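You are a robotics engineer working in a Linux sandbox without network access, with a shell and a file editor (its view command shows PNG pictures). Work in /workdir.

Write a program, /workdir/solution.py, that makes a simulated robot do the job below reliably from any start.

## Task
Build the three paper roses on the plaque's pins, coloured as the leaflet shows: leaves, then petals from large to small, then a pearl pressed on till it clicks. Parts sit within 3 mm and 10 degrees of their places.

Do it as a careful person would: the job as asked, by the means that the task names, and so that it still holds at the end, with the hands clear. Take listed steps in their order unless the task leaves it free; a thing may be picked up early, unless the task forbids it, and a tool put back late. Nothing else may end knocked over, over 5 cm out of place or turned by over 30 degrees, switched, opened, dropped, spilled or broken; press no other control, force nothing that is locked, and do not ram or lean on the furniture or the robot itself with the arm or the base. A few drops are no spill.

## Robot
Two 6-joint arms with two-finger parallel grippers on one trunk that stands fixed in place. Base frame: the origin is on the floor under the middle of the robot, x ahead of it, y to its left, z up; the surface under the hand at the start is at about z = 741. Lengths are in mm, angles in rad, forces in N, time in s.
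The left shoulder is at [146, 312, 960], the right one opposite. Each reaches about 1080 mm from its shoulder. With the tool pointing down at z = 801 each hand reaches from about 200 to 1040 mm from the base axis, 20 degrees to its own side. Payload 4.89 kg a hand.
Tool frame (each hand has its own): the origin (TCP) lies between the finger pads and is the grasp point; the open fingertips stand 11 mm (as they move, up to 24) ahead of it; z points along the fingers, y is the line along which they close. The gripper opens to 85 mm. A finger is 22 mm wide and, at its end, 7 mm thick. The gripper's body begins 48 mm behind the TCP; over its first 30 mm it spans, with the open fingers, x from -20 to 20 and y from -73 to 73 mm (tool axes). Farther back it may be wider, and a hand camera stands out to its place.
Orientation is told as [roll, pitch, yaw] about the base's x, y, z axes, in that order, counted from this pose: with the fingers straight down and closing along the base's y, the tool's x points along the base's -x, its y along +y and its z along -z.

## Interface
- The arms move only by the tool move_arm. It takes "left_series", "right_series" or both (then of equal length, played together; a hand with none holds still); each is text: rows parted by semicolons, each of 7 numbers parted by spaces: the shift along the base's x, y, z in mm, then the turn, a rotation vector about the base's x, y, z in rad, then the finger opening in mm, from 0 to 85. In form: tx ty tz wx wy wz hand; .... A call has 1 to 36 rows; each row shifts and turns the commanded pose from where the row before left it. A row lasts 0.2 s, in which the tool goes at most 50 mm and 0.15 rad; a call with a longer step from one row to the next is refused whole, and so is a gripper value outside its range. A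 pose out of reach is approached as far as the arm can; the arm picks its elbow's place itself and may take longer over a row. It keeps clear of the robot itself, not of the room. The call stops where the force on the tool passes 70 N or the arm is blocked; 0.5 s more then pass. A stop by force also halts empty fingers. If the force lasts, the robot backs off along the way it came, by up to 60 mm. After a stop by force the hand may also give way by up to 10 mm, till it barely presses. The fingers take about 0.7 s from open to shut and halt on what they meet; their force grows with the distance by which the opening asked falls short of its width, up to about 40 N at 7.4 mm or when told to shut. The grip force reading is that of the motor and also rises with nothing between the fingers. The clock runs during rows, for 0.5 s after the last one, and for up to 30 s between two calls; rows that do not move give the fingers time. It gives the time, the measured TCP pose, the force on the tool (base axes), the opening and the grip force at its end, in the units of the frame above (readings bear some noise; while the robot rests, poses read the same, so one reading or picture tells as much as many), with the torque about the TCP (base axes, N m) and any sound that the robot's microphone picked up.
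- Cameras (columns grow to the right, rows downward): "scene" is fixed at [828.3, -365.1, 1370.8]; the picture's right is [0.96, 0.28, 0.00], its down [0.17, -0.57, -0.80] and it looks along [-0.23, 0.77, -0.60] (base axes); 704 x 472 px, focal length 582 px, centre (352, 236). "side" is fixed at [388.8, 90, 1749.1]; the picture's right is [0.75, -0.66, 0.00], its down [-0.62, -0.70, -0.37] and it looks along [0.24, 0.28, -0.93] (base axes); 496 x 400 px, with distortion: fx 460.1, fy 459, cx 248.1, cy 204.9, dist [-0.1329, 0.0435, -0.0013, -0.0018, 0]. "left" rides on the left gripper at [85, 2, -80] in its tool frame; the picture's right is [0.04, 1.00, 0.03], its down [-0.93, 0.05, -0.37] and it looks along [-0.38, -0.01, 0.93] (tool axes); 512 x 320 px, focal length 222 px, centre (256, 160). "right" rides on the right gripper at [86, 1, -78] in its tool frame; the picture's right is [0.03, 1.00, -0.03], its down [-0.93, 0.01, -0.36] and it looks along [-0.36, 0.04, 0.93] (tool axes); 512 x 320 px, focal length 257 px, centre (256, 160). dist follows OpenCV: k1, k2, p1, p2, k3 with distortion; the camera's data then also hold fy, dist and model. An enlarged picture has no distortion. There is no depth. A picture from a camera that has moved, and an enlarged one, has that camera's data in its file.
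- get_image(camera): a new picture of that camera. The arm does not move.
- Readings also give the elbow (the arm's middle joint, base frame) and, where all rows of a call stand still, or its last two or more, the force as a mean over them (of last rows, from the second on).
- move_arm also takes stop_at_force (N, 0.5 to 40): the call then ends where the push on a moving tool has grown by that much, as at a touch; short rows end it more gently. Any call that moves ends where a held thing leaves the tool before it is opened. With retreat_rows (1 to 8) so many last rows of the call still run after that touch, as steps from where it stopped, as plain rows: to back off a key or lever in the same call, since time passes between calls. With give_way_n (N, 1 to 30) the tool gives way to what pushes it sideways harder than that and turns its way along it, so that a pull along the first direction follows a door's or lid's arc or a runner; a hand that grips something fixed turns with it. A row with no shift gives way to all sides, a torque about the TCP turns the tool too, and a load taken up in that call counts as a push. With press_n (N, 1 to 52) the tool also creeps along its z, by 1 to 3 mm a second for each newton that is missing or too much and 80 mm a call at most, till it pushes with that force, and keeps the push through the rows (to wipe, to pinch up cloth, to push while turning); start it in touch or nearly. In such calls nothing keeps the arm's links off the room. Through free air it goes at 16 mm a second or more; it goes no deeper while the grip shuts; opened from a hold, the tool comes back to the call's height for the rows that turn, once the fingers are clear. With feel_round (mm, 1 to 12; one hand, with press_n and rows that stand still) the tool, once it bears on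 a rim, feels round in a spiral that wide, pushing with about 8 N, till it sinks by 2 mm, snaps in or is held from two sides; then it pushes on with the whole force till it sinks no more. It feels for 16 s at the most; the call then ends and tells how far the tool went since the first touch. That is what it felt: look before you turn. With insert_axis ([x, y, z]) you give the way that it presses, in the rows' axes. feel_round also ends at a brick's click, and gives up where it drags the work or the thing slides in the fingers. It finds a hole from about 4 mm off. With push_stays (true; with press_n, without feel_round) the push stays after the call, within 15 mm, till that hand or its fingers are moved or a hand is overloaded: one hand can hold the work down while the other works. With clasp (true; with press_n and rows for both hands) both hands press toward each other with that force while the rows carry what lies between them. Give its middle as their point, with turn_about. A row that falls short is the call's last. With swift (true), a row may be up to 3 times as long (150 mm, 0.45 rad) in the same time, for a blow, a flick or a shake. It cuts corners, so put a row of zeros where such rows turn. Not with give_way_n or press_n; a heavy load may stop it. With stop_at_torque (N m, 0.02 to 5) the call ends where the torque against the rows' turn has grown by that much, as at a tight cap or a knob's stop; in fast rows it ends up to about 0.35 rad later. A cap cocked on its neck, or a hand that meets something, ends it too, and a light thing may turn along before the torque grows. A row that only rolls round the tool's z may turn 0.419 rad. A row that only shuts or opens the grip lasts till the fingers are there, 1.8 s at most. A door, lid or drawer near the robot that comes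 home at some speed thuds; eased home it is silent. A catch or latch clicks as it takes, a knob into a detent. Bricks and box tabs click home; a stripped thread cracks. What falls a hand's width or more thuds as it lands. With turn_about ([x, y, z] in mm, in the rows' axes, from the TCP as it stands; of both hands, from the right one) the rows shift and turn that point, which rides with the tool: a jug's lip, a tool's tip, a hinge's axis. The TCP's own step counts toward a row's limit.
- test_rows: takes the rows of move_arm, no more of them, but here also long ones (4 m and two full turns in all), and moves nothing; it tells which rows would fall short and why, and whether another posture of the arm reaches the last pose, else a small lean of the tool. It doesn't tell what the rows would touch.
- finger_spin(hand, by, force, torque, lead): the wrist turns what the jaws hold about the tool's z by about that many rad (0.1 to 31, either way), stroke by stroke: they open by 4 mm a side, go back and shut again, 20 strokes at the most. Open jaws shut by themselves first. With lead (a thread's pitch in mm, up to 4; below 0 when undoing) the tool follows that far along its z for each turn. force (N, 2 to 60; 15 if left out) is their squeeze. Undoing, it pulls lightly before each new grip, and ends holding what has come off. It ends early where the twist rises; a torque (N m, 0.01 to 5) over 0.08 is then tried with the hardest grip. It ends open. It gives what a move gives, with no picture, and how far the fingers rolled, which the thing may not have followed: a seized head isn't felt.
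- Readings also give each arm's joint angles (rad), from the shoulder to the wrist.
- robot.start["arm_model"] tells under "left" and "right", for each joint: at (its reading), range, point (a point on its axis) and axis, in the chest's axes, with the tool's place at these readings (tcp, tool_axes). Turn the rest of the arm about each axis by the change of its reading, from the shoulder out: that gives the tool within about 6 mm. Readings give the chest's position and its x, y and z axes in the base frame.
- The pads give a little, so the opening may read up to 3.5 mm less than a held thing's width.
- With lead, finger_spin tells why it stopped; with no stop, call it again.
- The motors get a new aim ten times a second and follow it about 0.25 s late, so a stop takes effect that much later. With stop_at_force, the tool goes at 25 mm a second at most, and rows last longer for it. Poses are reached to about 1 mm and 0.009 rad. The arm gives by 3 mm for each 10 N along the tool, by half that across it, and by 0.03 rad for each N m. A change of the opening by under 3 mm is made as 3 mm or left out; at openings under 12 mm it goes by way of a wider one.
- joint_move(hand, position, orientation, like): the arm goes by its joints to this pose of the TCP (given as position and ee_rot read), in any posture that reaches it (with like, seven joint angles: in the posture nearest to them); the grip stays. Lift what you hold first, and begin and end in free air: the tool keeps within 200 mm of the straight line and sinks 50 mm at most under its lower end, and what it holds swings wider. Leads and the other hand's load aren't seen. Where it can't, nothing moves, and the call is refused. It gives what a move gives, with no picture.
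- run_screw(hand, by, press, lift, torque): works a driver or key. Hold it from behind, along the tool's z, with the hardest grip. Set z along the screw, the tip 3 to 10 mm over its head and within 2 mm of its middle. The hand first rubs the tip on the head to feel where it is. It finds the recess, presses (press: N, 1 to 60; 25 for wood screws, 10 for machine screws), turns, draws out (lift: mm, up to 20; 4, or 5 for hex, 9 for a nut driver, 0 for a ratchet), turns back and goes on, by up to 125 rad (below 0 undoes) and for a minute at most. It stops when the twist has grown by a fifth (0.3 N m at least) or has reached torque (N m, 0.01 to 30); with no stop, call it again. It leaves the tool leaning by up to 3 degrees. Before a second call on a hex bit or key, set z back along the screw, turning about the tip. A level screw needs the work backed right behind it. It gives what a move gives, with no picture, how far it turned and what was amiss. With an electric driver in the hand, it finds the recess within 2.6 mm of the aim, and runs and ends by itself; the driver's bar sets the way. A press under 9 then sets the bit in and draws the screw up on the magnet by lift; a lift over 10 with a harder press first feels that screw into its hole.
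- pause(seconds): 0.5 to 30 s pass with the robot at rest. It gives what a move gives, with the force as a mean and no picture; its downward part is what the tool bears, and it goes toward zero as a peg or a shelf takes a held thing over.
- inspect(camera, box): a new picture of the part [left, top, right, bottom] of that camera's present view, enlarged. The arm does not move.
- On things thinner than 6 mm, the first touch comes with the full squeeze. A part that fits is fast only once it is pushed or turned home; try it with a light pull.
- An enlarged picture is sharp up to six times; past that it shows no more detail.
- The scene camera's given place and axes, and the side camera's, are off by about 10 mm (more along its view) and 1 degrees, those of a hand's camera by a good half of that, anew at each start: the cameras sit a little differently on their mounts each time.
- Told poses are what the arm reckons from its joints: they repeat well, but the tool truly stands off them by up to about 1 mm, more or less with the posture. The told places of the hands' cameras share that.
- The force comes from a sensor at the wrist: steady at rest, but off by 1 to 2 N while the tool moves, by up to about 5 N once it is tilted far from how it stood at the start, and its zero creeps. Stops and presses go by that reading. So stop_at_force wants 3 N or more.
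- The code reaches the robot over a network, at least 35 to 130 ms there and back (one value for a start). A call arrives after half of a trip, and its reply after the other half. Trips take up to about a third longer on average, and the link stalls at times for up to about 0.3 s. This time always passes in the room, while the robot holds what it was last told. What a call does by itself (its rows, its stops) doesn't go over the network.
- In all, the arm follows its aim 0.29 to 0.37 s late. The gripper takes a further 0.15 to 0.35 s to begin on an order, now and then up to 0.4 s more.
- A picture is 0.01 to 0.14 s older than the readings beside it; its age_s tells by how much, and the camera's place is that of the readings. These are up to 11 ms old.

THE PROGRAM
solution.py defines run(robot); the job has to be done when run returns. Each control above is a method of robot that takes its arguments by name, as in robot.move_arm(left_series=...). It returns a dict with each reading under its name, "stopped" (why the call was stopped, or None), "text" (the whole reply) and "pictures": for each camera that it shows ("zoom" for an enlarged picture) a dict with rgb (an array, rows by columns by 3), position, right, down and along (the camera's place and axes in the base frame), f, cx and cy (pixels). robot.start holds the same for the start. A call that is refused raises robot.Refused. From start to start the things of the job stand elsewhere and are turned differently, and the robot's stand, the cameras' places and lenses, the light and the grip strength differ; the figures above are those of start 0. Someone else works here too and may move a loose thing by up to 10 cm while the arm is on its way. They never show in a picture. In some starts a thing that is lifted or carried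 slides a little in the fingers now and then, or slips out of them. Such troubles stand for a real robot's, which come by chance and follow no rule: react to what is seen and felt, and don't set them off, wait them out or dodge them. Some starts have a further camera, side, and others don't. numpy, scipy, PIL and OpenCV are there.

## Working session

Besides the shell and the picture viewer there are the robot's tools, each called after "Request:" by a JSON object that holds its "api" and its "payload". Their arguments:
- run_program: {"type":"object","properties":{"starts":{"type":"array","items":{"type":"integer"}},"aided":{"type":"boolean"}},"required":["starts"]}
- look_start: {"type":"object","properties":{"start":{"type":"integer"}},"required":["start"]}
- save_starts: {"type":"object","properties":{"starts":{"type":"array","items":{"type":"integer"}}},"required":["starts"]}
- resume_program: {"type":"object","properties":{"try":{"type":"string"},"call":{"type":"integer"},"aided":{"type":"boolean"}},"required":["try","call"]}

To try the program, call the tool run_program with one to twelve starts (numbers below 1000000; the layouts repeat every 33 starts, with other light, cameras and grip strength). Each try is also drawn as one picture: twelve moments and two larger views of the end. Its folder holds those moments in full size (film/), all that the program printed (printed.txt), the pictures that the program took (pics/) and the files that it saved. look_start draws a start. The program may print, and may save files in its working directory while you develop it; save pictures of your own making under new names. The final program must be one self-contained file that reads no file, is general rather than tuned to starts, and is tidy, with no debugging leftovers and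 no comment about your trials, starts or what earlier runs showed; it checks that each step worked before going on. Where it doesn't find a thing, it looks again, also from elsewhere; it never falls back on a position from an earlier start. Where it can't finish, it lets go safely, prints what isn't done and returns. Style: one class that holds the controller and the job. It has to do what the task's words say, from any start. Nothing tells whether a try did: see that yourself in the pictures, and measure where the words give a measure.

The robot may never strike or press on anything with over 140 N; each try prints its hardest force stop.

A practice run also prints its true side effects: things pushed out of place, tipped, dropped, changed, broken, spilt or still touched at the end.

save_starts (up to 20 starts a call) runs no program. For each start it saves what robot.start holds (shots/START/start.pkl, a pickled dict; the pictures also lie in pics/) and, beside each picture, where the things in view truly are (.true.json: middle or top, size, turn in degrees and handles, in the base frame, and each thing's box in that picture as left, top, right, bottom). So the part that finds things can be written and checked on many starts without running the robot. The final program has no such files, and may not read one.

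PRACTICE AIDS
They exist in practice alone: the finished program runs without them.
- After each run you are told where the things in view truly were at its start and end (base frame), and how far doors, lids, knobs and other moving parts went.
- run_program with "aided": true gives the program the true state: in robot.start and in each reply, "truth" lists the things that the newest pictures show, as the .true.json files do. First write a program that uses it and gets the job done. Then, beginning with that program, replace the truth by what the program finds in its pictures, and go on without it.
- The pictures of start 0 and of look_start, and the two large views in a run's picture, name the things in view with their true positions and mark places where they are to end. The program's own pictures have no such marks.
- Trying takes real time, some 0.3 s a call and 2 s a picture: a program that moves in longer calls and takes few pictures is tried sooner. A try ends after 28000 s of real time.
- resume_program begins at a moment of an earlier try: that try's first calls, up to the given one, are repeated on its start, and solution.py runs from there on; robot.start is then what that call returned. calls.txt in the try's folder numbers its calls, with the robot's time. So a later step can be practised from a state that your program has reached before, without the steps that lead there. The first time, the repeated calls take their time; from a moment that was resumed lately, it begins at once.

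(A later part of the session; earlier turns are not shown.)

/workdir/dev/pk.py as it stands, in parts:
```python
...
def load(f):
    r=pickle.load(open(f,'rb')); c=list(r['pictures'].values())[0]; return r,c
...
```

```bash
cd /workdir && ls && ls dev runs shots | head -100 && cat dev/base.py && cat dev/stats.py && cat dev/reach.py
```

```text
dev
pics
runs
shots
solution.py
start0
dev:
base.py
mont.py
pk.py
reach.py
stats.py

runs:
002_start1
004_start0
005_start0
006_start0
007_start0
008_start0
009_start0
010_start0
011_start0
012_start0
013_start0
014_start0
015_start0
015_start33
015_start66
015_start99
016_start33
016_start66
016_start99
017_start33

shots:
0
1
10
11
12
13
14
15
16
17
18
19
2
20
21
22
23
24
25
26
27
28
29
3
30
31
32
33
34
35
36
37
38
39
4
5
6
7
8
9
import numpy as np, cv2, pickle, json
from scipy.spatial.transform import Rotation as Rot
R0=np.diag([-1.,1.,-1.])
class B:
    def __init__(s,robot):
        s.r=robot; s.last=robot.start
        s.p={h:np.array(robot.start[h+'_position'],float) for h in('left','right')}
        s.R={h:Rot.from_euler('xyz',robot.start[h+'_ee_rot']) for h in('left','right')}
        s.g={h:min(85,robot.start[h+'_opening']) for h in('left','right')}
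        s.n=0
    def go(s,p=None,R=None,g=None,h='left',step=45,still=0,**kw):
        p=s.p[h] if p is None else np.array(p,float); R=s.R[h] if R is None else R; g=s.g[h] if g is None else g
        d=p-s.p[h]; w=(R*s.R[h].inv()).as_rotvec()
        n=max(1,int(np.ceil(max(np.linalg.norm(d)/step,np.linalg.norm(w)/0.14))))
        rows=[' '.join('%.5f'%v for v in [*d/n,*w/n,g])]*n+['0 0 0 0 0 0 %.2f'%g]*still
        for i in range(0,len(rows),36):
            s.last=s.r.move_arm(**{h+'_series':';'.join(rows[i:i+36])},**kw)
            if s.last['stopped']: break
        s.p[h]=p; s.R[h]=R; s.g[h]=g
        if s.last['stopped']:
            print('STOPPED',s.last['stopped'][:70]); s.p[h]=np.array(s.last[h+'_position'])
        return s.last
    def save(s,name,res):
        pickle.dump(res,open(name+'.pkl','wb'))
    def pic(s,name,cam='left'):
        r=s.r.get_image(camera=cam); s.save(name,r); return r['pictures'][cam]
    def zoom(s,name,box,cam='left'):
        r=s.r.inspect(camera=cam,box=[int(v) for v in box]); s.save(name,r); return r['pictures']['zoom']
def proj(c,P):
    d=np.asarray(P,float)-c['position']; z=d@c['along']
    return np.stack([c['cx']+c['f']*(d@c['right'])/z,c['cy']+c['f']*(d@c['down'])/z],-1)
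def E(r=0,p=0,y=0): return Rot.from_euler('xyz',[r,p,y])
def AT(az,lean): return E(0,np.radians(lean),np.radians(az-180))
def tipz(w): return np.interp(w,[0,13,25,40,60,85],[23.8,24,23.5,22.2,18.6,10.8])
def tcp_for(P,az,lean,w,clear,h):
    """P: foot centre of the part; clear: lowest corner above foot; h: contact height"""
    M=AT(az,lean).as_matrix()@R0; l=np.radians(lean)
    up=np.array([np.sin(l),0,-np.cos(l)]); fw=np.array([np.cos(l),0,np.sin(l)])
    s=1 if lean>=0 else -1
    corner=np.array([-11.*s,0,tipz(w)]); hh=h-clear; t=np.tan(abs(l))
    mid=0.5*(-hh*t+min(hh/max(t,1e-6),22/np.cos(l)-hh*t))
    foot=corner+fw*mid*s-up*clear
    return np.array(P,float)-M@foot, foot
def zoom_at(b,name,P,half=45):
    c=b.pic(name); u,v=proj(c,P); k=half*c['f']/np.linalg.norm(P-c['position'])
    k=min(k,150); u=np.clip(u,k*1.6,512-k*1.6); v=np.clip(v,k,320-k)
    r=b.r.inspect(camera='left',box=[int(x) for x in(u-k*1.6,v-k,u+k*1.6,v+k)]); r['reading']={k:v for k,v in b.last.items() if k.startswith('left')}; b.save(name+'_z',r)
    return r
def show(b,tag,name=None):
    r=b.last; print(tag,r['time'],r['left_position'],r['left_ee_rot'],r['left_wrist_force'],r['left_opening'],r['left_gripper_force'],[l for l in r['text'].split('\n') if not l.startswith(('left','right','chest','time','stop'))])
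def near(r,P):
    t=min([t for t in r['truth'] if 'plaque' not in t['name']],key=lambda t:np.linalg.norm(np.array(t['centre'])-P)); print('   truth',t['name'],t['centre'],t['yaw'],t['tilt'],t['foot_top_z'])
def stack(r,pin):
    print('     ',[(t['name'][:5],t['centre'],t['tilt']) for t in r['truth'] if np.linalg.norm(np.array(t['centre'][:2])-pin[:2])<25])
def pearl(r,P):
    return min([t for t in r['truth'] if 'pearl' in t['name']],key=lambda t:np.linalg.norm(np.array(t['centre'])-P))
import json,glob,pickle,numpy as np,os
def truth(s):
    T={}
    for f in glob.glob(f'/workdir/shots/{s}/pics/*.true.json'):
        for t in json.load(open(f))['things']:
            T[(t['name'],tuple(t.get('centre',t.get('top',[]))))]=t
    return list(T.values())
if __name__=='__main__':
  for s in range(40):
    if not os.path.exists(f'shots/{s}'): continue
    T=truth(s); d=pickle.load(open(f'shots/{s}/start.pkl','rb'))
    P=[t for t in T if any(k in t['name'] for k in('leaf','petal','pearl'))]
    C=np.array([t['centre'] for t in P])
    print(s,len(P),list(d['pictures']),C.min(0),C.max(0),d['left_position'],d['right_position'])
    print('    ',sorted({(t['name'][:5],tuple(t['size'])) for t in P}),[(t['tilt'],t['yaw']) for t in P if 'pearl' in t['name'] or t['tilt']>1], [(t['name'],t['centre']) for t in T if t not in P])
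import sys; sys.path.insert(0,'dev')
from stats import *
for s in range(33):
    T=truth(s)
    P=[t for t in T if any(k in t['name'] for k in('leaf','petal','pearl'))]
    C=np.array([t['centre'] for t in P])
    dl=np.hypot(C[:,0]-60,C[:,1]-420); dr=np.hypot(C[:,0]-60,C[:,1]+420)
    D=np.linalg.norm(C[:,None,:2]-C[None,:,:2],axis=2)+np.eye(15)*1e3
    r=np.array([max(t['size'])/2 for t in P]); G=D-r[:,None]-r[None]
    print(s,'min/max left %d %d'%(dl.min(),dl.max()),'mean',C.mean(0).round(),'gap %.0f'%G.min(),[(P[i]['name'][:5],P[i]['centre'][:2],int(dl[i]),int(dr[i])) for i in range(15) if dl[i]>880])
```

```bash
cd /workdir && cat solution.py | sed -n '1,400p' | tail -n 90; cat dev/mont.py dev/pk.py; ls shots/0 shots/0/pics; cat shots/0/pics/*scene*.true.json | head -c 3000
```

```text
import numpy as np, cv2, pickle, json
from scipy.spatial.transform import Rotation as Rot
R0=np.diag([-1.,1.,-1.])
class B:
    def __init__(s,robot):
        s.r=robot; s.last=robot.start
        s.p={h:np.array(robot.start[h+'_position'],float) for h in('left','right')}
        s.R={h:Rot.from_euler('xyz',robot.start[h+'_ee_rot']) for h in('left','right')}
        s.g={h:min(85,robot.start[h+'_opening']) for h in('left','right')}
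        s.n=0
    def go(s,p=None,R=None,g=None,h='left',step=45,still=0,**kw):
        p=s.p[h] if p is None else np.array(p,float); R=s.R[h] if R is None else R; g=s.g[h] if g is None else g
        d=p-s.p[h]; w=(R*s.R[h].inv()).as_rotvec()
        n=max(1,int(np.ceil(max(np.linalg.norm(d)/step,np.linalg.norm(w)/0.14))))
        rows=[' '.join('%.5f'%v for v in [*d/n,*w/n,g])]*n+['0 0 0 0 0 0 %.2f'%g]*still
        for i in range(0,len(rows),36):
            s.last=s.r.move_arm(**{h+'_series':';'.join(rows[i:i+36])},**kw)
            if s.last['stopped']: break
        s.p[h]=p; s.R[h]=R; s.g[h]=g
        if s.last['stopped']:
            print('STOPPED',s.last['stopped'][:70]); s.p[h]=np.array(s.last[h+'_position'])
        return s.last
    def save(s,name,res):
        pickle.dump(res,open(name+'.pkl','wb'))
    def pic(s,name,cam='left'):
        r=s.r.get_image(camera=cam); s.save(name,r); return r['pictures'][cam]
    def zoom(s,name,box,cam='left'):
        r=s.r.inspect(camera=cam,box=[int(v) for v in box]); s.save(name,r); return r['pictures']['zoom']
def proj(c,P):
    d=np.asarray(P,float)-c['position']; z=d@c['along']
    return np.stack([c['cx']+c['f']*(d@c['right'])/z,c['cy']+c['f']*(d@c['down'])/z],-1)
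def E(r=0,p=0,y=0): return Rot.from_euler('xyz',[r,p,y])
def AT(az,lean): return E(0,np.radians(lean),np.radians(az-180))
def tipz(w): return np.interp(w,[0,13,25,40,60,85],[23.8,24,23.5,22.2,18.6,10.8])
def tcp_for(P,az,lean,w,clear,h):
    """P: foot centre of the part; clear: lowest corner above foot; h: contact height"""
    M=AT(az,lean).as_matrix()@R0; l=np.radians(lean)
    up=np.array([np.sin(l),0,-np.cos(l)]); fw=np.array([np.cos(l),0,np.sin(l)])
    s=1 if lean>=0 else -1
    corner=np.array([-11.*s,0,tipz(w)]); hh=h-clear; t=np.tan(abs(l))
    mid=0.5*(-hh*t+min(hh/max(t,1e-6),22/np.cos(l)-hh*t))
    foot=corner+fw*mid*s-up*clear
    return np.array(P,float)-M@foot, foot
def zoom_at(b,name,P,half=45):
    c=b.pic(name); u,v=proj(c,P); k=half*c['f']/np.linalg.norm(P-c['position'])
    k=min(k,150); u=np.clip(u,k*1.6,512-k*1.6); v=np.clip(v,k,320-k)
    r=b.r.inspect(camera='left',box=[int(x) for x in(u-k*1.6,v-k,u+k*1.6,v+k)]); r['reading']={k:v for k,v in b.last.items() if k.startswith('left')}; b.save(name+'_z',r)
    return r
def show(b,tag,name=None):
    r=b.last; print(tag,r['time'],r['left_position'],r['left_ee_rot'],r['left_wrist_force'],r['left_opening'],r['left_gripper_force'],[l for l in r['text'].split('\n') if not l.startswith(('left','right','chest','time','stop'))])
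def near(r,P):
    t=min([t for t in r['truth'] if 'plaque' not in t['name']],key=lambda t:np.linalg.norm(np.array(t['centre'])-P)); print('   truth',t['name'],t['centre'],t['yaw'],t['tilt'],t['foot_top_z'])
def stack(r,pin):
    print('     ',[(t['name'][:5],t['centre'],t['tilt']) for t in r['truth'] if np.linalg.norm(np.array(t['centre'][:2])-pin[:2])<25])
def pearl(r,P):
    return min([t for t in r['truth'] if 'pearl' in t['name']],key=lambda t:np.linalg.norm(np.array(t['centre'])-P))
def nr(robot,P,name='leaf'):
    return min([t for t in robot.get_image(camera='left')['truth'] if name in t['name']],key=lambda t:np.linalg.norm(np.array(t['centre'])-P))
def st(r): return '%.1f/%.1f%s'%(r['left_opening'],r['left_gripper_force'],' CRACK' if 'crack' in r['text'] else '')
def run(robot):
    b=B(robot); f=open('log.txt','w')
    b.go([350,-450,1100],h='right')
    b.go([421,318,900],AT(120,30))
    for n,(P,lean) in enumerate([([421,318,745.],30),([472,464,745.],15),([742,541,745.],40)]):
      for rep,g in enumerate((12.5,12,10,7)):
        for i in range(2):
            t=nr(robot,np.array(P)); P=np.array(t['centre']); az=(t['yaw']-72)%36+72
            M=AT(az,lean).as_matrix()@R0; c=np.array([-11,0,24.]); z0=t['foot_top_z'][0]
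            p=np.array([P[0],P[1],z0])-M@c-1.0*np.array([np.cos(np.radians(az)),np.sin(np.radians(az)),0])
            b.go(p+[0,0,50],AT(az,lean),g=17,still=1)
        b.go(p+[0,0,10],still=1); r=b.go(p,step=0.5,stop_at_force=3); z=(r['left_position']+M@c)[2]-z0
        zoom_at(b,'a%d%d'%(n,rep),P,30)
        o=st(b.go(g=g,still=2)); p=b.p['left']; r=b.go(p+[0,0,20]); u=nr(robot,P)
        print(lean,g,'touch',z.round(1),o,st(r),u['centre']-P,u['tilt'],file=f,flush=True)
        b.go(p+[0,0,1.5],step=8); b.go(g=18,still=2); b.go(p+[0,0,50])
import sys,cv2,numpy as np
def mont(ims,out,cols=3,w=512):
    ims=[cv2.resize(i,(w,int(i.shape[0]*w/i.shape[1])),interpolation=cv2.INTER_CUBIC) for i in ims]
    h=max(i.shape[0] for i in ims); rows=(len(ims)+cols-1)//cols
    M=np.zeros((rows*h,cols*w,3),np.uint8)
    for k,i in enumerate(ims): M[k//cols*h:k//cols*h+i.shape[0],k%cols*w:k%cols*w+w]=i
    cv2.imwrite(out,M)
if __name__=='__main__':
    out,cols,w=sys.argv[1],int(sys.argv[2]),int(sys.argv[3])
    ims=[]
    for f in sys.argv[4:]:
        i=cv2.imread(f); cv2.putText(i,f.split('/')[-1][:-4],(3,14),0,0.45,(255,255,0),1); ims.append(i)
    mont(ims,out,cols,w)
import sys,pickle,cv2,numpy as np
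sys.path.insert(0,'/workdir/dev')
from mont import mont
def load(f):
    r=pickle.load(open(f,'rb')); c=list(r['pictures'].values())[0]; return r,c
if __name__=='__main__':
    out,cols,w,d=sys.argv[1],int(sys.argv[2]),int(sys.argv[3]),sys.argv[4]
    ims=[]
    for f in sys.argv[5:]:
        r,c=load(d+'/'+f+'.pkl'); i=c['rgb'][...,::-1].copy(); cv2.putText(i,f,(3,14),0,0.45,(255,255,0),1); ims.append(i)
    mont(ims,out,cols,w)
shots/0:
pics
start.pkl

shots/0/pics:
000_left.json
000_left.png
000_left.true.json
000_right.json
000_right.png
000_right.true.json
000_scene.json
000_scene.png
000_scene.true.json
000_side.json
000_side.png
000_side.true.json
{"time_s": 0.0, "things": [{"name": "leaf ring", "centre": [742.0, 541.0, 745.0], "size": [54.0, 52.0, 9.0], "yaw": -4.0, "tilt": 0, "foot_top_z": [741.0, 750.0], "box": [442, 211, 469, 226]}, {"name": "leaf ring", "centre": [421.0, 318.0, 745.0], "size": [54.0, 52.0, 9.0], "yaw": 115.0, "tilt": 0, "foot_top_z": [741.0, 750.0], "box": [232, 248, 262, 267]}, {"name": "leaf ring", "centre": [472.0, 464.0, 745.0], "size": [54.0, 52.0, 9.0], "yaw": -81.0, "tilt": 0, "foot_top_z": [741.0, 750.0], "box": [292, 209, 318, 224]}, {"name": "large petal cup", "centre": [641.0, 151.0, 747.0], "size": [50.0, 47.0, 12.0], "yaw": 131.0, "tilt": 0, "foot_top_z": [741.0, 753.0], "box": [321, 344, 355, 370]}, {"name": "large petal cup", "centre": [663.0, 538.0, 747.0], "size": [50.0, 47.0, 12.0], "yaw": -162.0, "tilt": 0, "foot_top_z": [741.0, 753.0], "box": [401, 203, 426, 219]}, {"name": "large petal cup", "centre": [573.0, 506.0, 747.0], "size": [50.0, 47.0, 12.0], "yaw": 75.0, "tilt": 0, "foot_top_z": [741.0, 753.0], "box": [351, 205, 376, 220]}, {"name": "medium petal cup", "centre": [413.0, 521.0, 747.0], "size": [38.0, 36.0, 13.0],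 "yaw": -20.0, "tilt": 0, "foot_top_z": [741.0, 753.0], "box": [279, 189, 297, 201]}, {"name": "medium petal cup", "centre": [461.0, 230.0, 747.0], "size": [38.0, 36.0, 13.0], "yaw": -3.0, "tilt": 0, "foot_top_z": [741.0, 753.0], "box": [234, 286, 257, 303]}, {"name": "medium petal cup", "centre": [705.0, 432.0, 747.0], "size": [38.0, 36.0, 13.0], "yaw": -75.0, "tilt": 0, "foot_top_z": [741.0, 753.0], "box": [413, 241, 434, 255]}, {"name": "small petal cup", "centre": [729.0, 379.0, 747.0], "size": [27.0, 25.0, 13.0], "yaw": -115.0, "tilt": 0, "foot_top_z": [741.0, 754.0], "box": [424, 263, 439, 276]}, {"name": "small petal cup", "centre": [707.0, 264.0, 747.0], "size": [27.0, 25.0, 13.0], "yaw": -88.0, "tilt": 0, "foot_top_z": [741.0, 754.0], "box": [395, 306, 411, 320]}, {"name": "small petal cup", "centre": [826.0, 499.0, 747.0], "size": [27.0, 25.0, 13.0], "yaw": 107.0, "tilt": 0, "foot_top_z": [741.0, 754.0], "box": [491, 232, 506, 244]}, {"name": "pearl stud", "centre": [777.0, 85.0, 747.0], "size": [13.0, 13.0, 18.0], "yaw": -103.0, "tilt": 88, "foot_top_z": [740.0, 753.0], "box": [416, 414, 430, 431]}, {"name": "pearl stud", "centre": [743.0, 111.0, 747.0], "size": [13.0, 13.0, 18.0], "yaw": 57.0, "tilt": 88, "foot_top_z": [740.0, 753.0], "box": [395, 391, 410, 405]}, {"name": "pearl stud", "centre": [474.0, 368.0, 747.0], "size": [13.0, 13.0, 18.0], "yaw": 61.0, "tilt": 88, "foot_top_z": [740.0, 753.0], "box": [282, 241, 293, 251]}, {"name": "short shop wall", "centre": [590.0, -26.0, 788.0], "size": [47.0, 4.0, 84.0], "yaw": -82.0, "tilt": 0, "foot_top_z": [747.0, 830.0], "box": [234, 397, 257, 472]}]}
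```

View /workdir/start0/pics/000_scene.png

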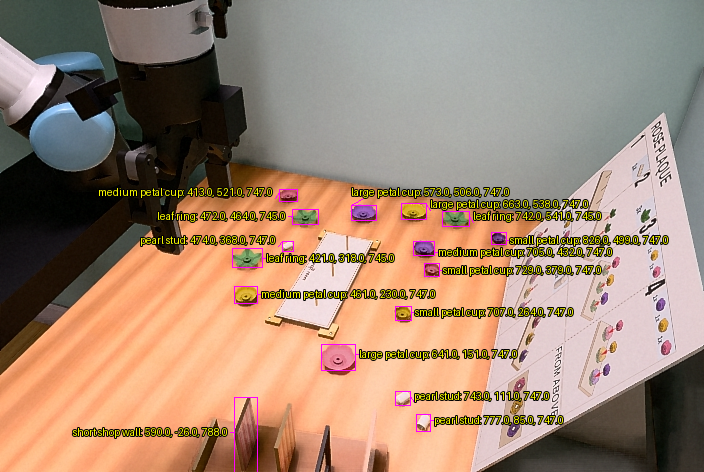

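```bash
cd /workdir && python3 dev/mont.py /tmp/m1.png 4 480 $(for s in 1 2 3 4 5 6 7 8 9 10 11 12 13 14 15 16; do echo shots/$s/pics/000_scene.png; done) && python3 dev/mont.py /tmp/m2.png 4 480 $(for s in 17 18 19 20 21 22 23 24 25 26 27 28 29 30 31 32; do echo shots/$s/pics/000_scene.png; done); python3 dev/reach.py; python3 - <<'E'
import pickle
d=pickle.load(open('/workdir/shots/0/start.pkl','rb'))
print(d.keys()); print(d['arm_model']['left']); print(d['text'])
E
```

```text
0 min/max left 367 791 mean [623. 360. 747.] gap 25 []
1 min/max left 481 926 mean [717. 174. 748.] gap 32 [('leaf ', [877.0, -17.0], 926, 910)]
2 min/max left 394 849 mean [681. 290. 755.] gap 18 []
3 min/max left 299 773 mean [597. 295. 740.] gap 27 []
4 min/max left 535 917 mean [790. 322. 738.] gap 27 [('leaf ', [976.0, 368.0], 917, 1208), ('large', [940.0, 245.0], 897, 1103)]
5 min/max left 571 982 mean [751. 141. 742.] gap 17 [('leaf ', [909.0, -74.0], 982, 916), ('small', [852.0, -84.0], 938, 860), ('pearl', [823.0, -36.0], 888, 854)]
6 min/max left 535 908 mean [779. 275. 756.] gap 16 [('large', [844.0, 9.0], 885, 893), ('mediu', [968.0, 413.0], 908, 1232)]
7 min/max left 548 943 mean [780. 389. 745.] gap 20 [('leaf ', [956.0, 123.0], 943, 1047), ('small', [911.0, 656.0], 883, 1371), ('pearl', [940.0, 396.0], 880, 1200)]
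8 min/max left 435 877 mean [693. 298. 742.] gap 16 []
9 min/max left 585 974 mean [784. 198. 751.] gap 13 [('leaf ', [900.0, 142.0], 884, 1010), ('mediu', [946.0, 380.0], 886, 1193), ('small', [920.0, 195.0], 888, 1057), ('pearl', [919.0, -40.0], 974, 939)]
10 min/max left 527 994 mean [804. 202. 745.] gap 21 [('leaf ', [860.0, 12.0], 898, 909), ('mediu', [983.0, 203.0], 948, 1113), ('small', [1054.0, 394.0], 994, 1284), ('small', [956.0, 306.0], 903, 1153), ('pearl', [916.0, 81.0], 920, 991)]
11 min/max left 386 797 mean [685. 431. 738.] gap 15 []
12 min/max left 437 877 mean [702. 237. 744.] gap 24 []
13 min/max left 459 916 mean [769. 367. 741.] gap 42 [('leaf ', [939.0, 284.0], 889, 1126), ('mediu', [925.0, 118.0], 916, 1018)]
14 min/max left 358 862 mean [692. 320. 744.] gap 27 []
15 min/max left 560 927 mean [786. 270. 754.] gap 17 [('mediu', [960.0, 203.0], 925, 1094), ('small', [966.0, 324.0], 911, 1172), ('small', [950.0, 412.0], 890, 1218), ('pearl', [941.0, 131.0], 927, 1039)]
16 min/max left 574 1016 mean [843. 130. 737.] gap 24 [('leaf ', [1013.0, 319.0], 958, 1205), ('leaf ', [975.0, 113.0], 965, 1058), ('leaf ', [893.0, 62.0], 906, 962), ('mediu', [900.0, -83.0], 979, 905), ('mediu', [928.0, 179.0], 900, 1054), ('small', [867.0, -37.0], 927, 893), ('pearl', [907.0, -142.0], 1016, 891), ('pearl', [1024.0, 213.0], 985, 1153)]
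17 min/max left 512 991 mean [760. 161. 736.] gap 16 [('leaf ', [863.0, -161.0], 991, 843), ('small', [937.0, 179.0], 909, 1062), ('pearl', [920.0, 6.0], 954, 959)]
18 min/max left 434 891 mean [742. 489. 740.] gap 31 [('leaf ', [905.0, 704.0], 891, 1406)]
19 min/max left 616 1013 mean [835. 123. 742.] gap 31 [('leaf ', [956.0, 359.0], 898, 1187), ('leaf ', [918.0, -119.0], 1013, 909), ('large', [947.0, 270.0], 899, 1123), ('mediu', [959.0, -37.0], 1008, 977), ('mediu', [791.0, -92.0], 892, 801), ('small', [875.0, 61.0], 890, 946), ('pearl', [979.0, 134.0], 962, 1073), ('pearl', [1042.0, 223.0], 1001, 1173), ('pearl', [920.0, 166.0], 896, 1040)]
20 min/max left 471 1005 mean [781. 153. 738.] gap 18 [('leaf ', [889.0, -149.0], 1005, 872), ('mediu', [903.0, 87.0], 906, 983), ('pearl', [1038.0, 265.0], 990, 1194), ('pearl', [905.0, -32.0], 958, 929)]
21 min/max left 495 941 mean [714. 185. 745.] gap 18 [('mediu', [893.0, 67.0], 904, 964), ('pearl', [895.0, -14.0], 941, 928)]
22 min/max left 312 766 mean [572. 366. 744.] gap 40 []
23 min/max left 506 938 mean [778. 216. 738.] gap 20 [('leaf ', [940.0, 214.0], 903, 1084), ('large', [965.0, 407.0], 905, 1225), ('mediu', [929.0, 135.0], 914, 1031), ('pearl', [879.0, -38.0], 938, 903)]
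24 min/max left 368 786 mean [637. 485. 737.] gap 26 []
25 min/max left 472 842 mean [716. 392. 753.] gap 14 []
26 min/max left 421 902 mean [739. 239. 744.] gap 30 [('mediu', [880.0, 44.0], 902, 942)]
27 min/max left 534 928 mean [770. 213. 753.] gap 25 [('leaf ', [900.0, 95.0], 900, 985), ('large', [988.0, 396.0], 928, 1235), ('small', [922.0, 197.0], 890, 1060), ('pearl', [940.0, 275.0], 891, 1121)]
28 min/max left 609 984 mean [812. 219. 753.] gap 32 [('leaf ', [919.0, -33.0], 971, 942), ('mediu', [938.0, 42.0], 955, 992), ('small', [1018.0, 193.0], 984, 1137), ('small', [930.0, 144.0], 912, 1036), ('pearl', [961.0, 427.0], 901, 1236)]
29 min/max left 560 947 mean [823. 300. 746.] gap 18 [('leaf ', [953.0, 432.0], 893, 1234), ('large', [1007.0, 389.0], 947, 1245), ('large', [937.0, 215.0], 900, 1082), ('pearl', [884.0, 109.0], 880, 979)]
30 min/max left 589 952 mean [829. 212. 736.] gap 23 [('leaf ', [978.0, 308.0], 924, 1171), ('leaf ', [957.0, 129.0], 943, 1051), ('mediu', [908.0, -14.0], 952, 940), ('mediu', [1009.0, 429.0], 949, 1273), ('small', [917.0, 205.0], 883, 1060), ('pearl', [875.0, 41.0], 898, 936)]
31 min/max left 400 852 mean [722. 381. 745.] gap 22 []
32 min/max left 285 802 mean [655. 418. 744.] gap 23 []
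dict_keys(['stopped', 'text', 'time', 'left_position', 'left_ee_rot', 'left_wrist_force', 'left_moment', 'left_opening', 'left_gripper_force', 'left_joint angles', 'left_elbow', 'right_position', 'right_ee_rot', 'right_wrist_force', 'right_moment', 'right_opening', 'right_gripper_force', 'right_joint angles', 'right_elbow', 'chest position', 'chest axes', 'pictures', 'arm_model'])
{'at': [-0.6709, -0.6634, 0.0, 2.19667, 1.5324, 1.5708, -0.67003], 'range': [[-2.96706, 2.96706], [-1.65806, 1.95477], [0.0, 0.0], [0.03491, 2.86234], [-1.15192, 4.76475], [-2.96706, 2.96706], [-3.05433, 3.05433]], 'point': [[60.0, 420.0, 0.0], [145.8, 311.9, 0.0], [145.8, 311.9, 0.0], [-140.6, 251.8, 334.9], [166.2, 495.4, 349.6], [245.2, 395.9, 349.6], [323.4, 458.0, 249.5]], 'axis': [[0.0, 0.0, -1.0], [-0.6217, 0.7833, 0.0], [0.0, 0.0, 0.0], [-0.6217, 0.7833, 0.0], [0.6217, -0.7833, 0.0], [0.7833, 0.6217, -0.0009], [0.0007, 0.0006, 1.0]], 'slides': [False, False, False, False, False, False, False], 'tcp': [323.3, 457.9, 107.4], 'tool_axes': [[-1.0, -0.0008, 0.0007], [-0.0008, 1.0, -0.0006], [-0.0007, -0.0006, -1.0]]}
time: 0.0
left_position: [323.2, 458.0, 1067.3]
left_ee_rot: [0.0, 0.0, 0.0]
left_wrist_force: [0.0, 0.0, 0.0]
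left_moment: [0.0, 0.0, 0.0]
left_opening: 85.3
left_gripper_force: 0.1
left_joint angles: [-0.67, -0.663, 0.0, 2.197, 1.532, 1.571, -0.67]
left_elbow: [-140.9, 251.9, 1294.9]
right_position: [559.8, 5.9, 1074.3]
right_ee_rot: [0.0, 0.002, 0.0]
right_wrist_force: [0.0, 0.0, 0.0]
right_moment: [0.0, 0.0, 0.0]
right_opening: 85.3
right_gripper_force: 0.0
right_joint angles: [0.501, 0.368, 0.0, 1.304, 1.672, 1.571, 0.501]
right_elbow: [191.0, -340.0, 1355.9]
chest position: [-0.1, -0.1, 960.1]
chest axes: [[1.0, 0.0, 0.0], [0.0, 1.0, 0.0], [0.0, 0.0, 1.0]]
```

View /tmp/m1.png

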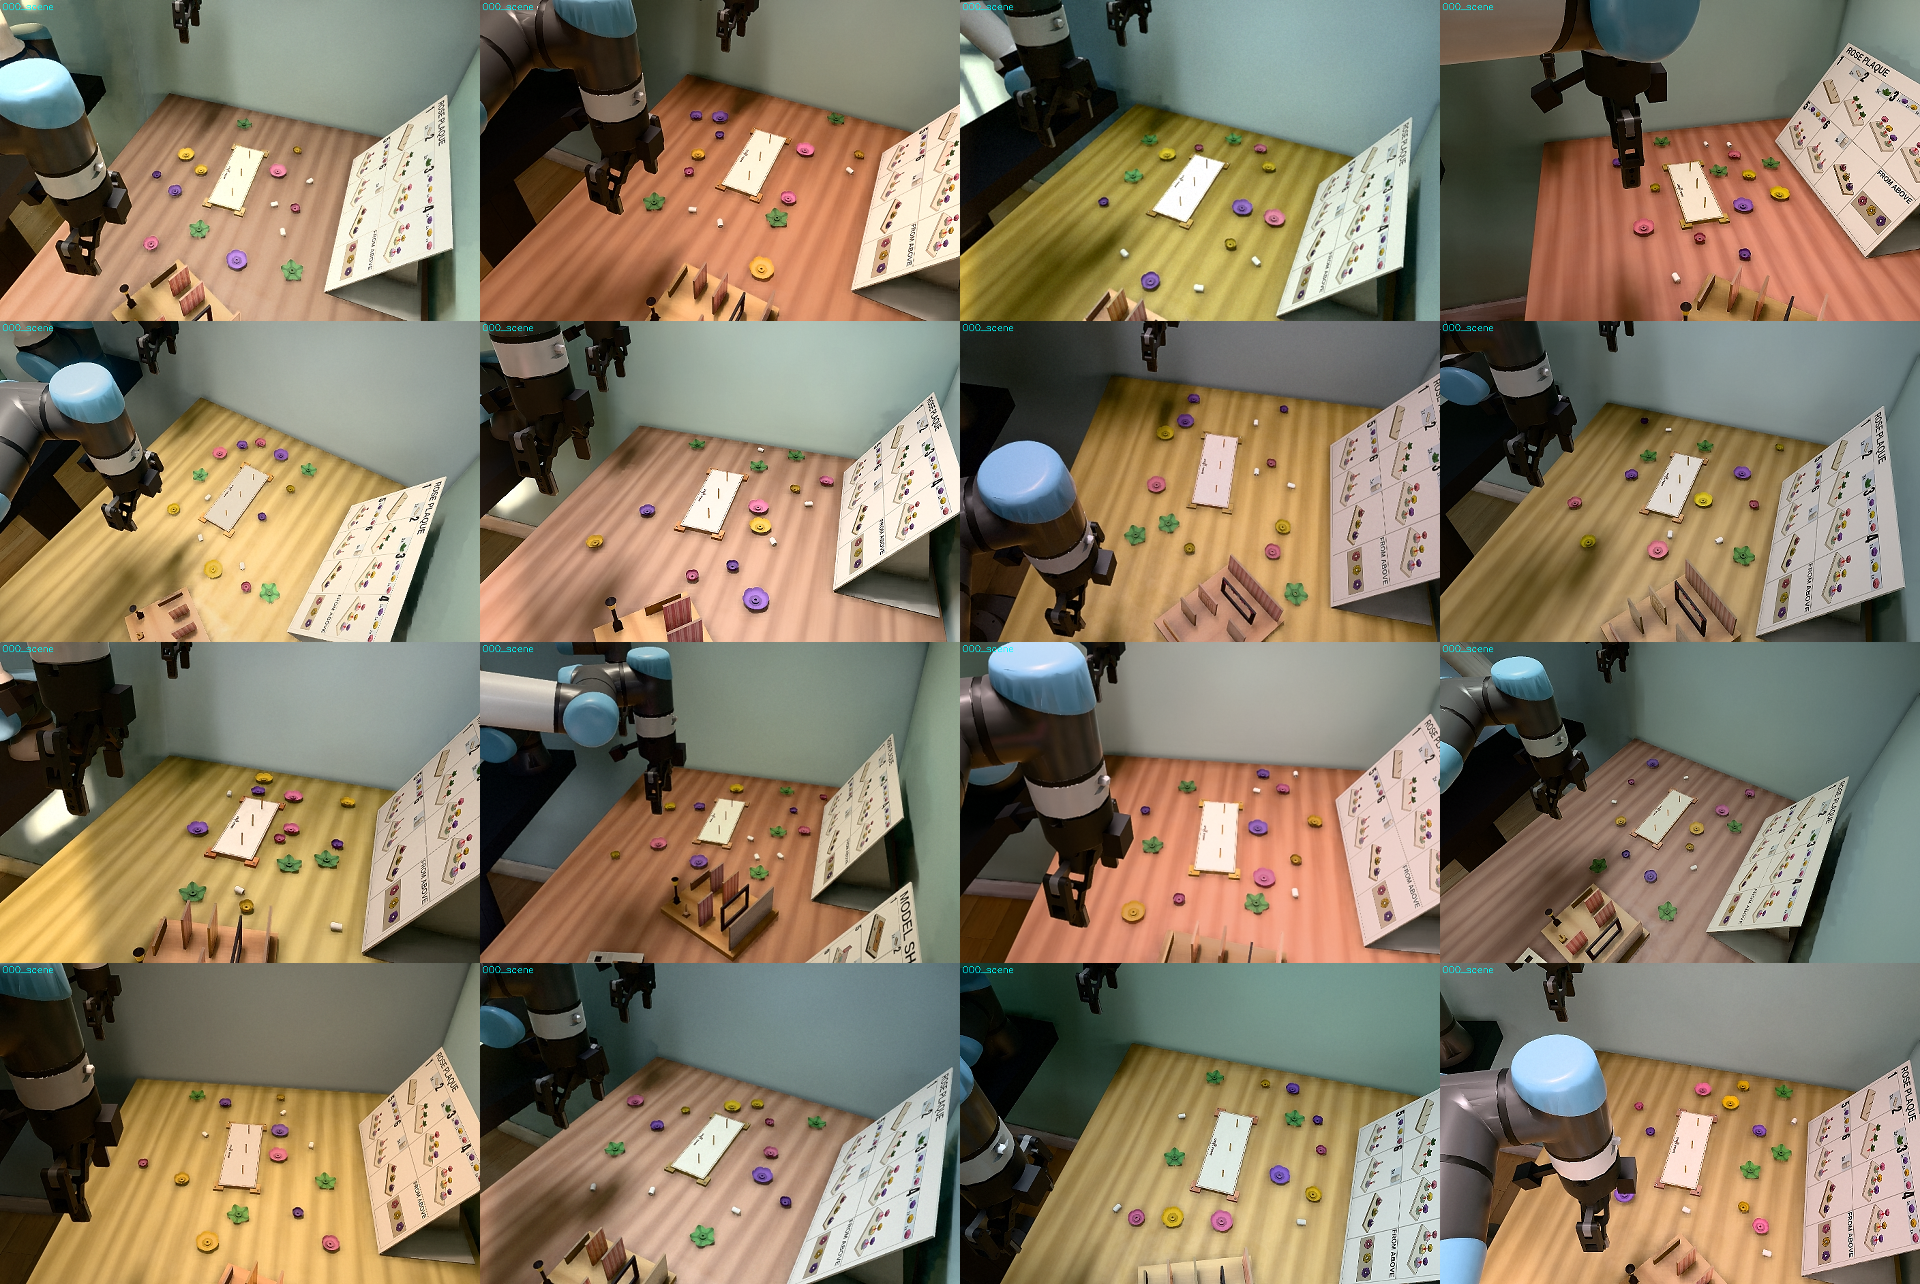

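View /tmp/m2.png

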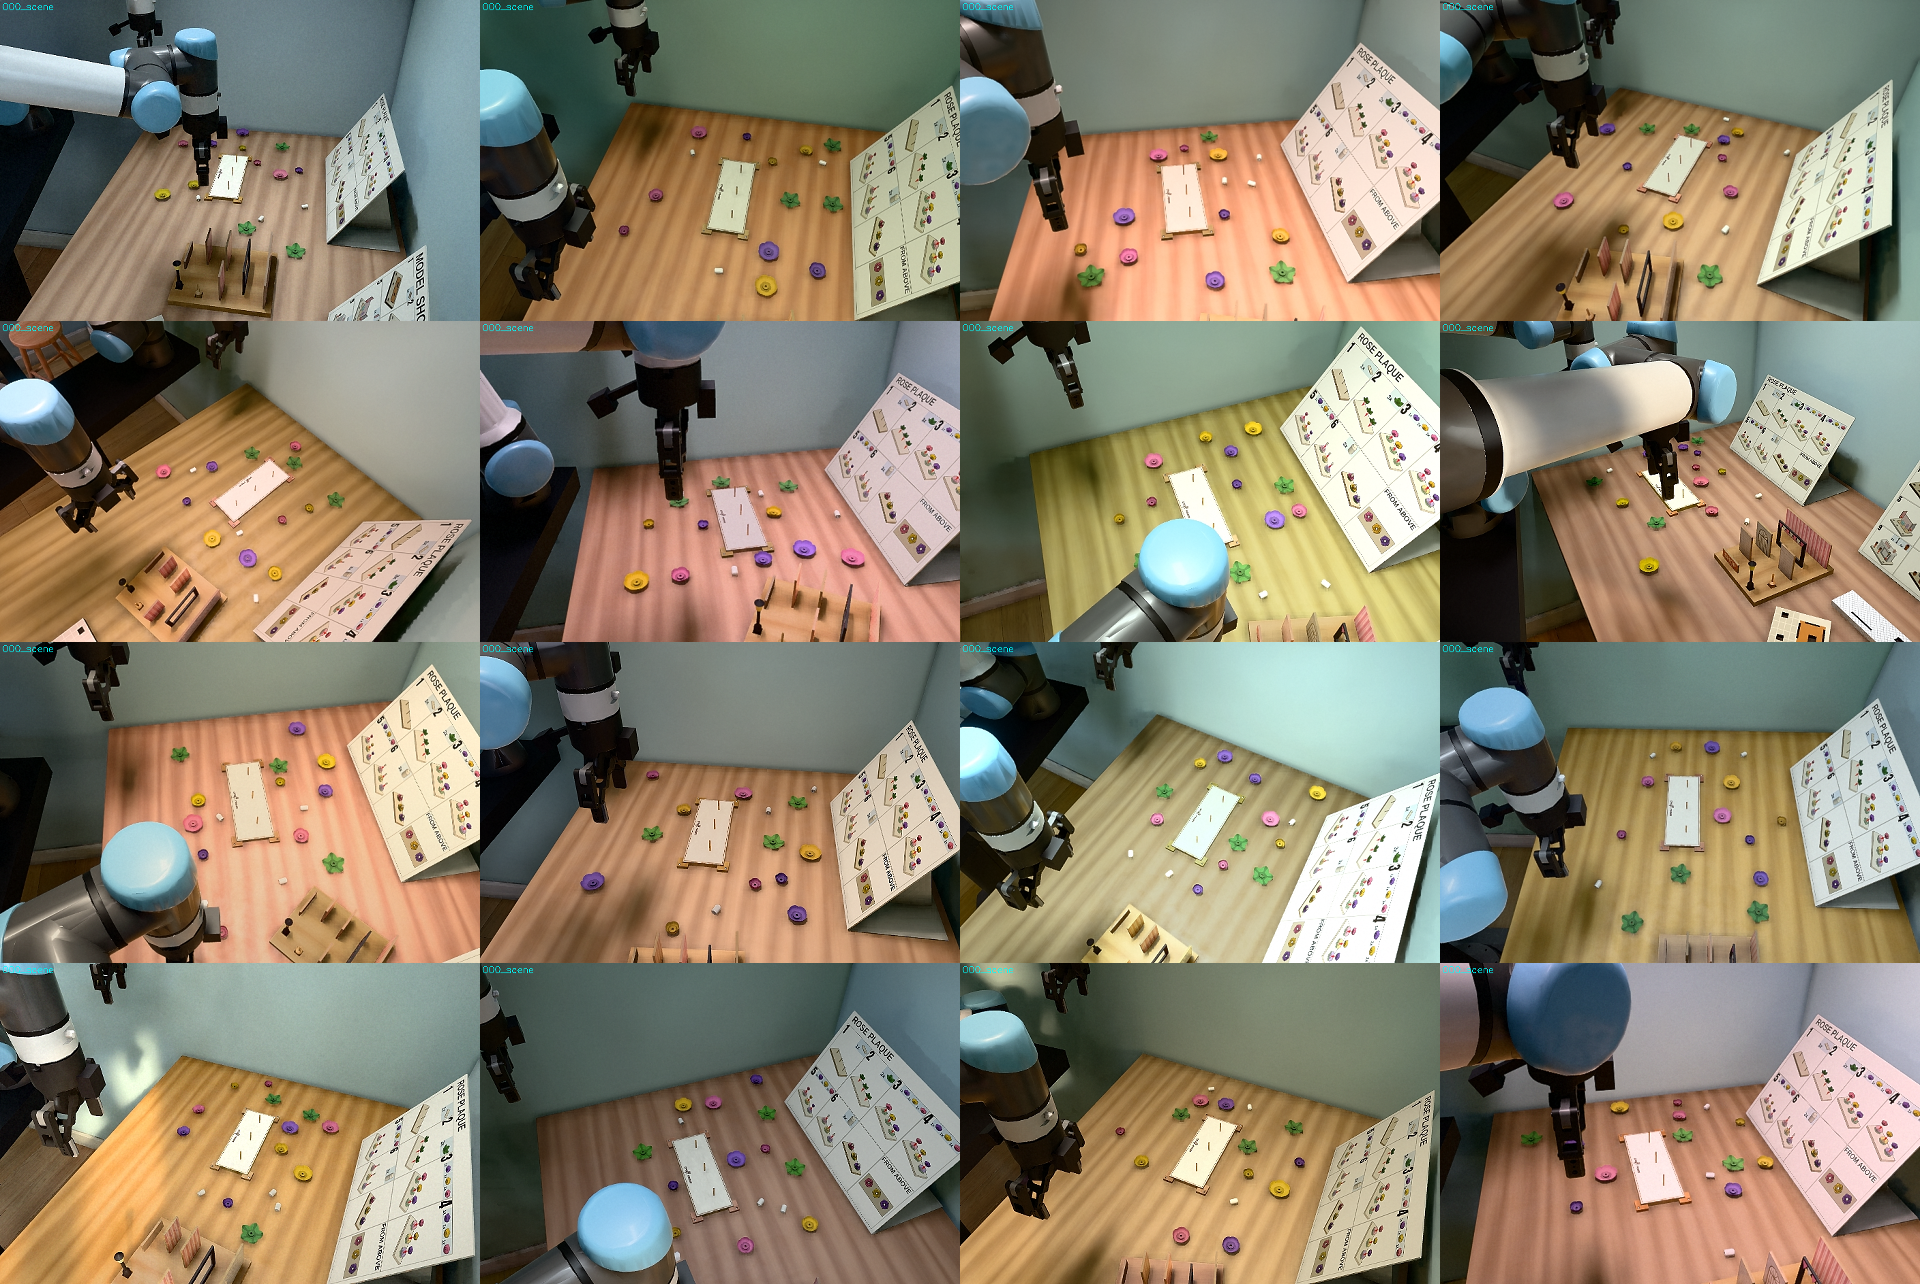

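```bash
cd /workdir && for r in 005 006 007 008 009 010 011 012 013; do echo $r $(ls runs/${r}_start0/*.pkl | xargs -n1 basename | sed 's/.pkl//' | tr '\n' ' ' | cut -c1-400); done; ls runs/012_start0 runs/012_start0/pics | head -30; cat runs/012_start0/pics/$(ls runs/012_start0/pics | grep json | tail -1)
```

```text
005 grip0 grip1 grip2 grip3 l1 large0 large0_z large1 large1_z leaf0 leaf0_z leaf1 leaf1_z leaflet medium0 medium0_z medium1 medium1_z pearl0 pearl0_z pearl1 pearl1_z small0 small0_z small1 small1_z
006 large_a large_a_z large_b large_b_z large_c large_c_z leaf_a leaf_a_z leaf_b leaf_b_z leaf_c leaf_c_z medium_a medium_a_z medium_b medium_b_z medium_c medium_c_z over over_z pin0 pin0_z pin1 pin1_z pin2 pin2_z pin3 pin3_z pin4 pin4_z pin5 pin5_z small_a small_a_z small_b small_b_z small_c small_c_z
007 t0
008 large0 large0_z large1 large1_z large2 large2_z medium0 medium0_z medium1 medium1_z medium2 medium2_z p0 p0_z p1 p1_z small0 small0_z small1 small1_z small2 small2_z t0 t0_z t1 t1_z
009 a0 a0_z a1 a1_z a2 a2_z a3 a3_z a4 a4_z a5 a5_z a6 a6_z a7 a7_z a8 a8_z a9 a9_z
010 a0 a0_z a1 a1_z a2 a2_z a3 a3_z a4 a4_z a5 a5_z a6 a6_z a7 a7_z a8 a8_z a9 a9_z p1 p1_z
011 a0 a0_z a1 a1_z a2 a2_z a3 a3_z b0 b0_z b1 b1_z b2 b2_z b3 b3_z
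012 a2 a2_z a3 a3_z a4 a4_z a5 a5_z a6 a6_z a7 a7_z a8 a8_z a9 a9_z
013 large large_z leaf leaf_z medium medium_z small small_z
runs/012_start0:
a2.pkl
a2_z.pkl
a3.pkl
a3_z.pkl
a4.pkl
a4_z.pkl
a5.pkl
a5_z.pkl
a6.pkl
a6_z.pkl
a7.pkl
a7_z.pkl
a8.pkl
a8_z.pkl
a9.pkl
a9_z.pkl
calls.txt
film
film.png
pics
printed.txt
solution.py

runs/012_start0/pics:
190_left.json
190_left.png
191_zoom.json
191_zoom.png
194_left.json
{"position": [580.3, 396.9, 930.5], "right": [0.9982, 0.0504, -0.0315], "down": [0.0585, -0.9276, 0.369], "along": [-0.0107, -0.3702, -0.9289], "f": 1094.8, "cx": 260.9, "cy": 4.9, "age_s": 0.122}
```

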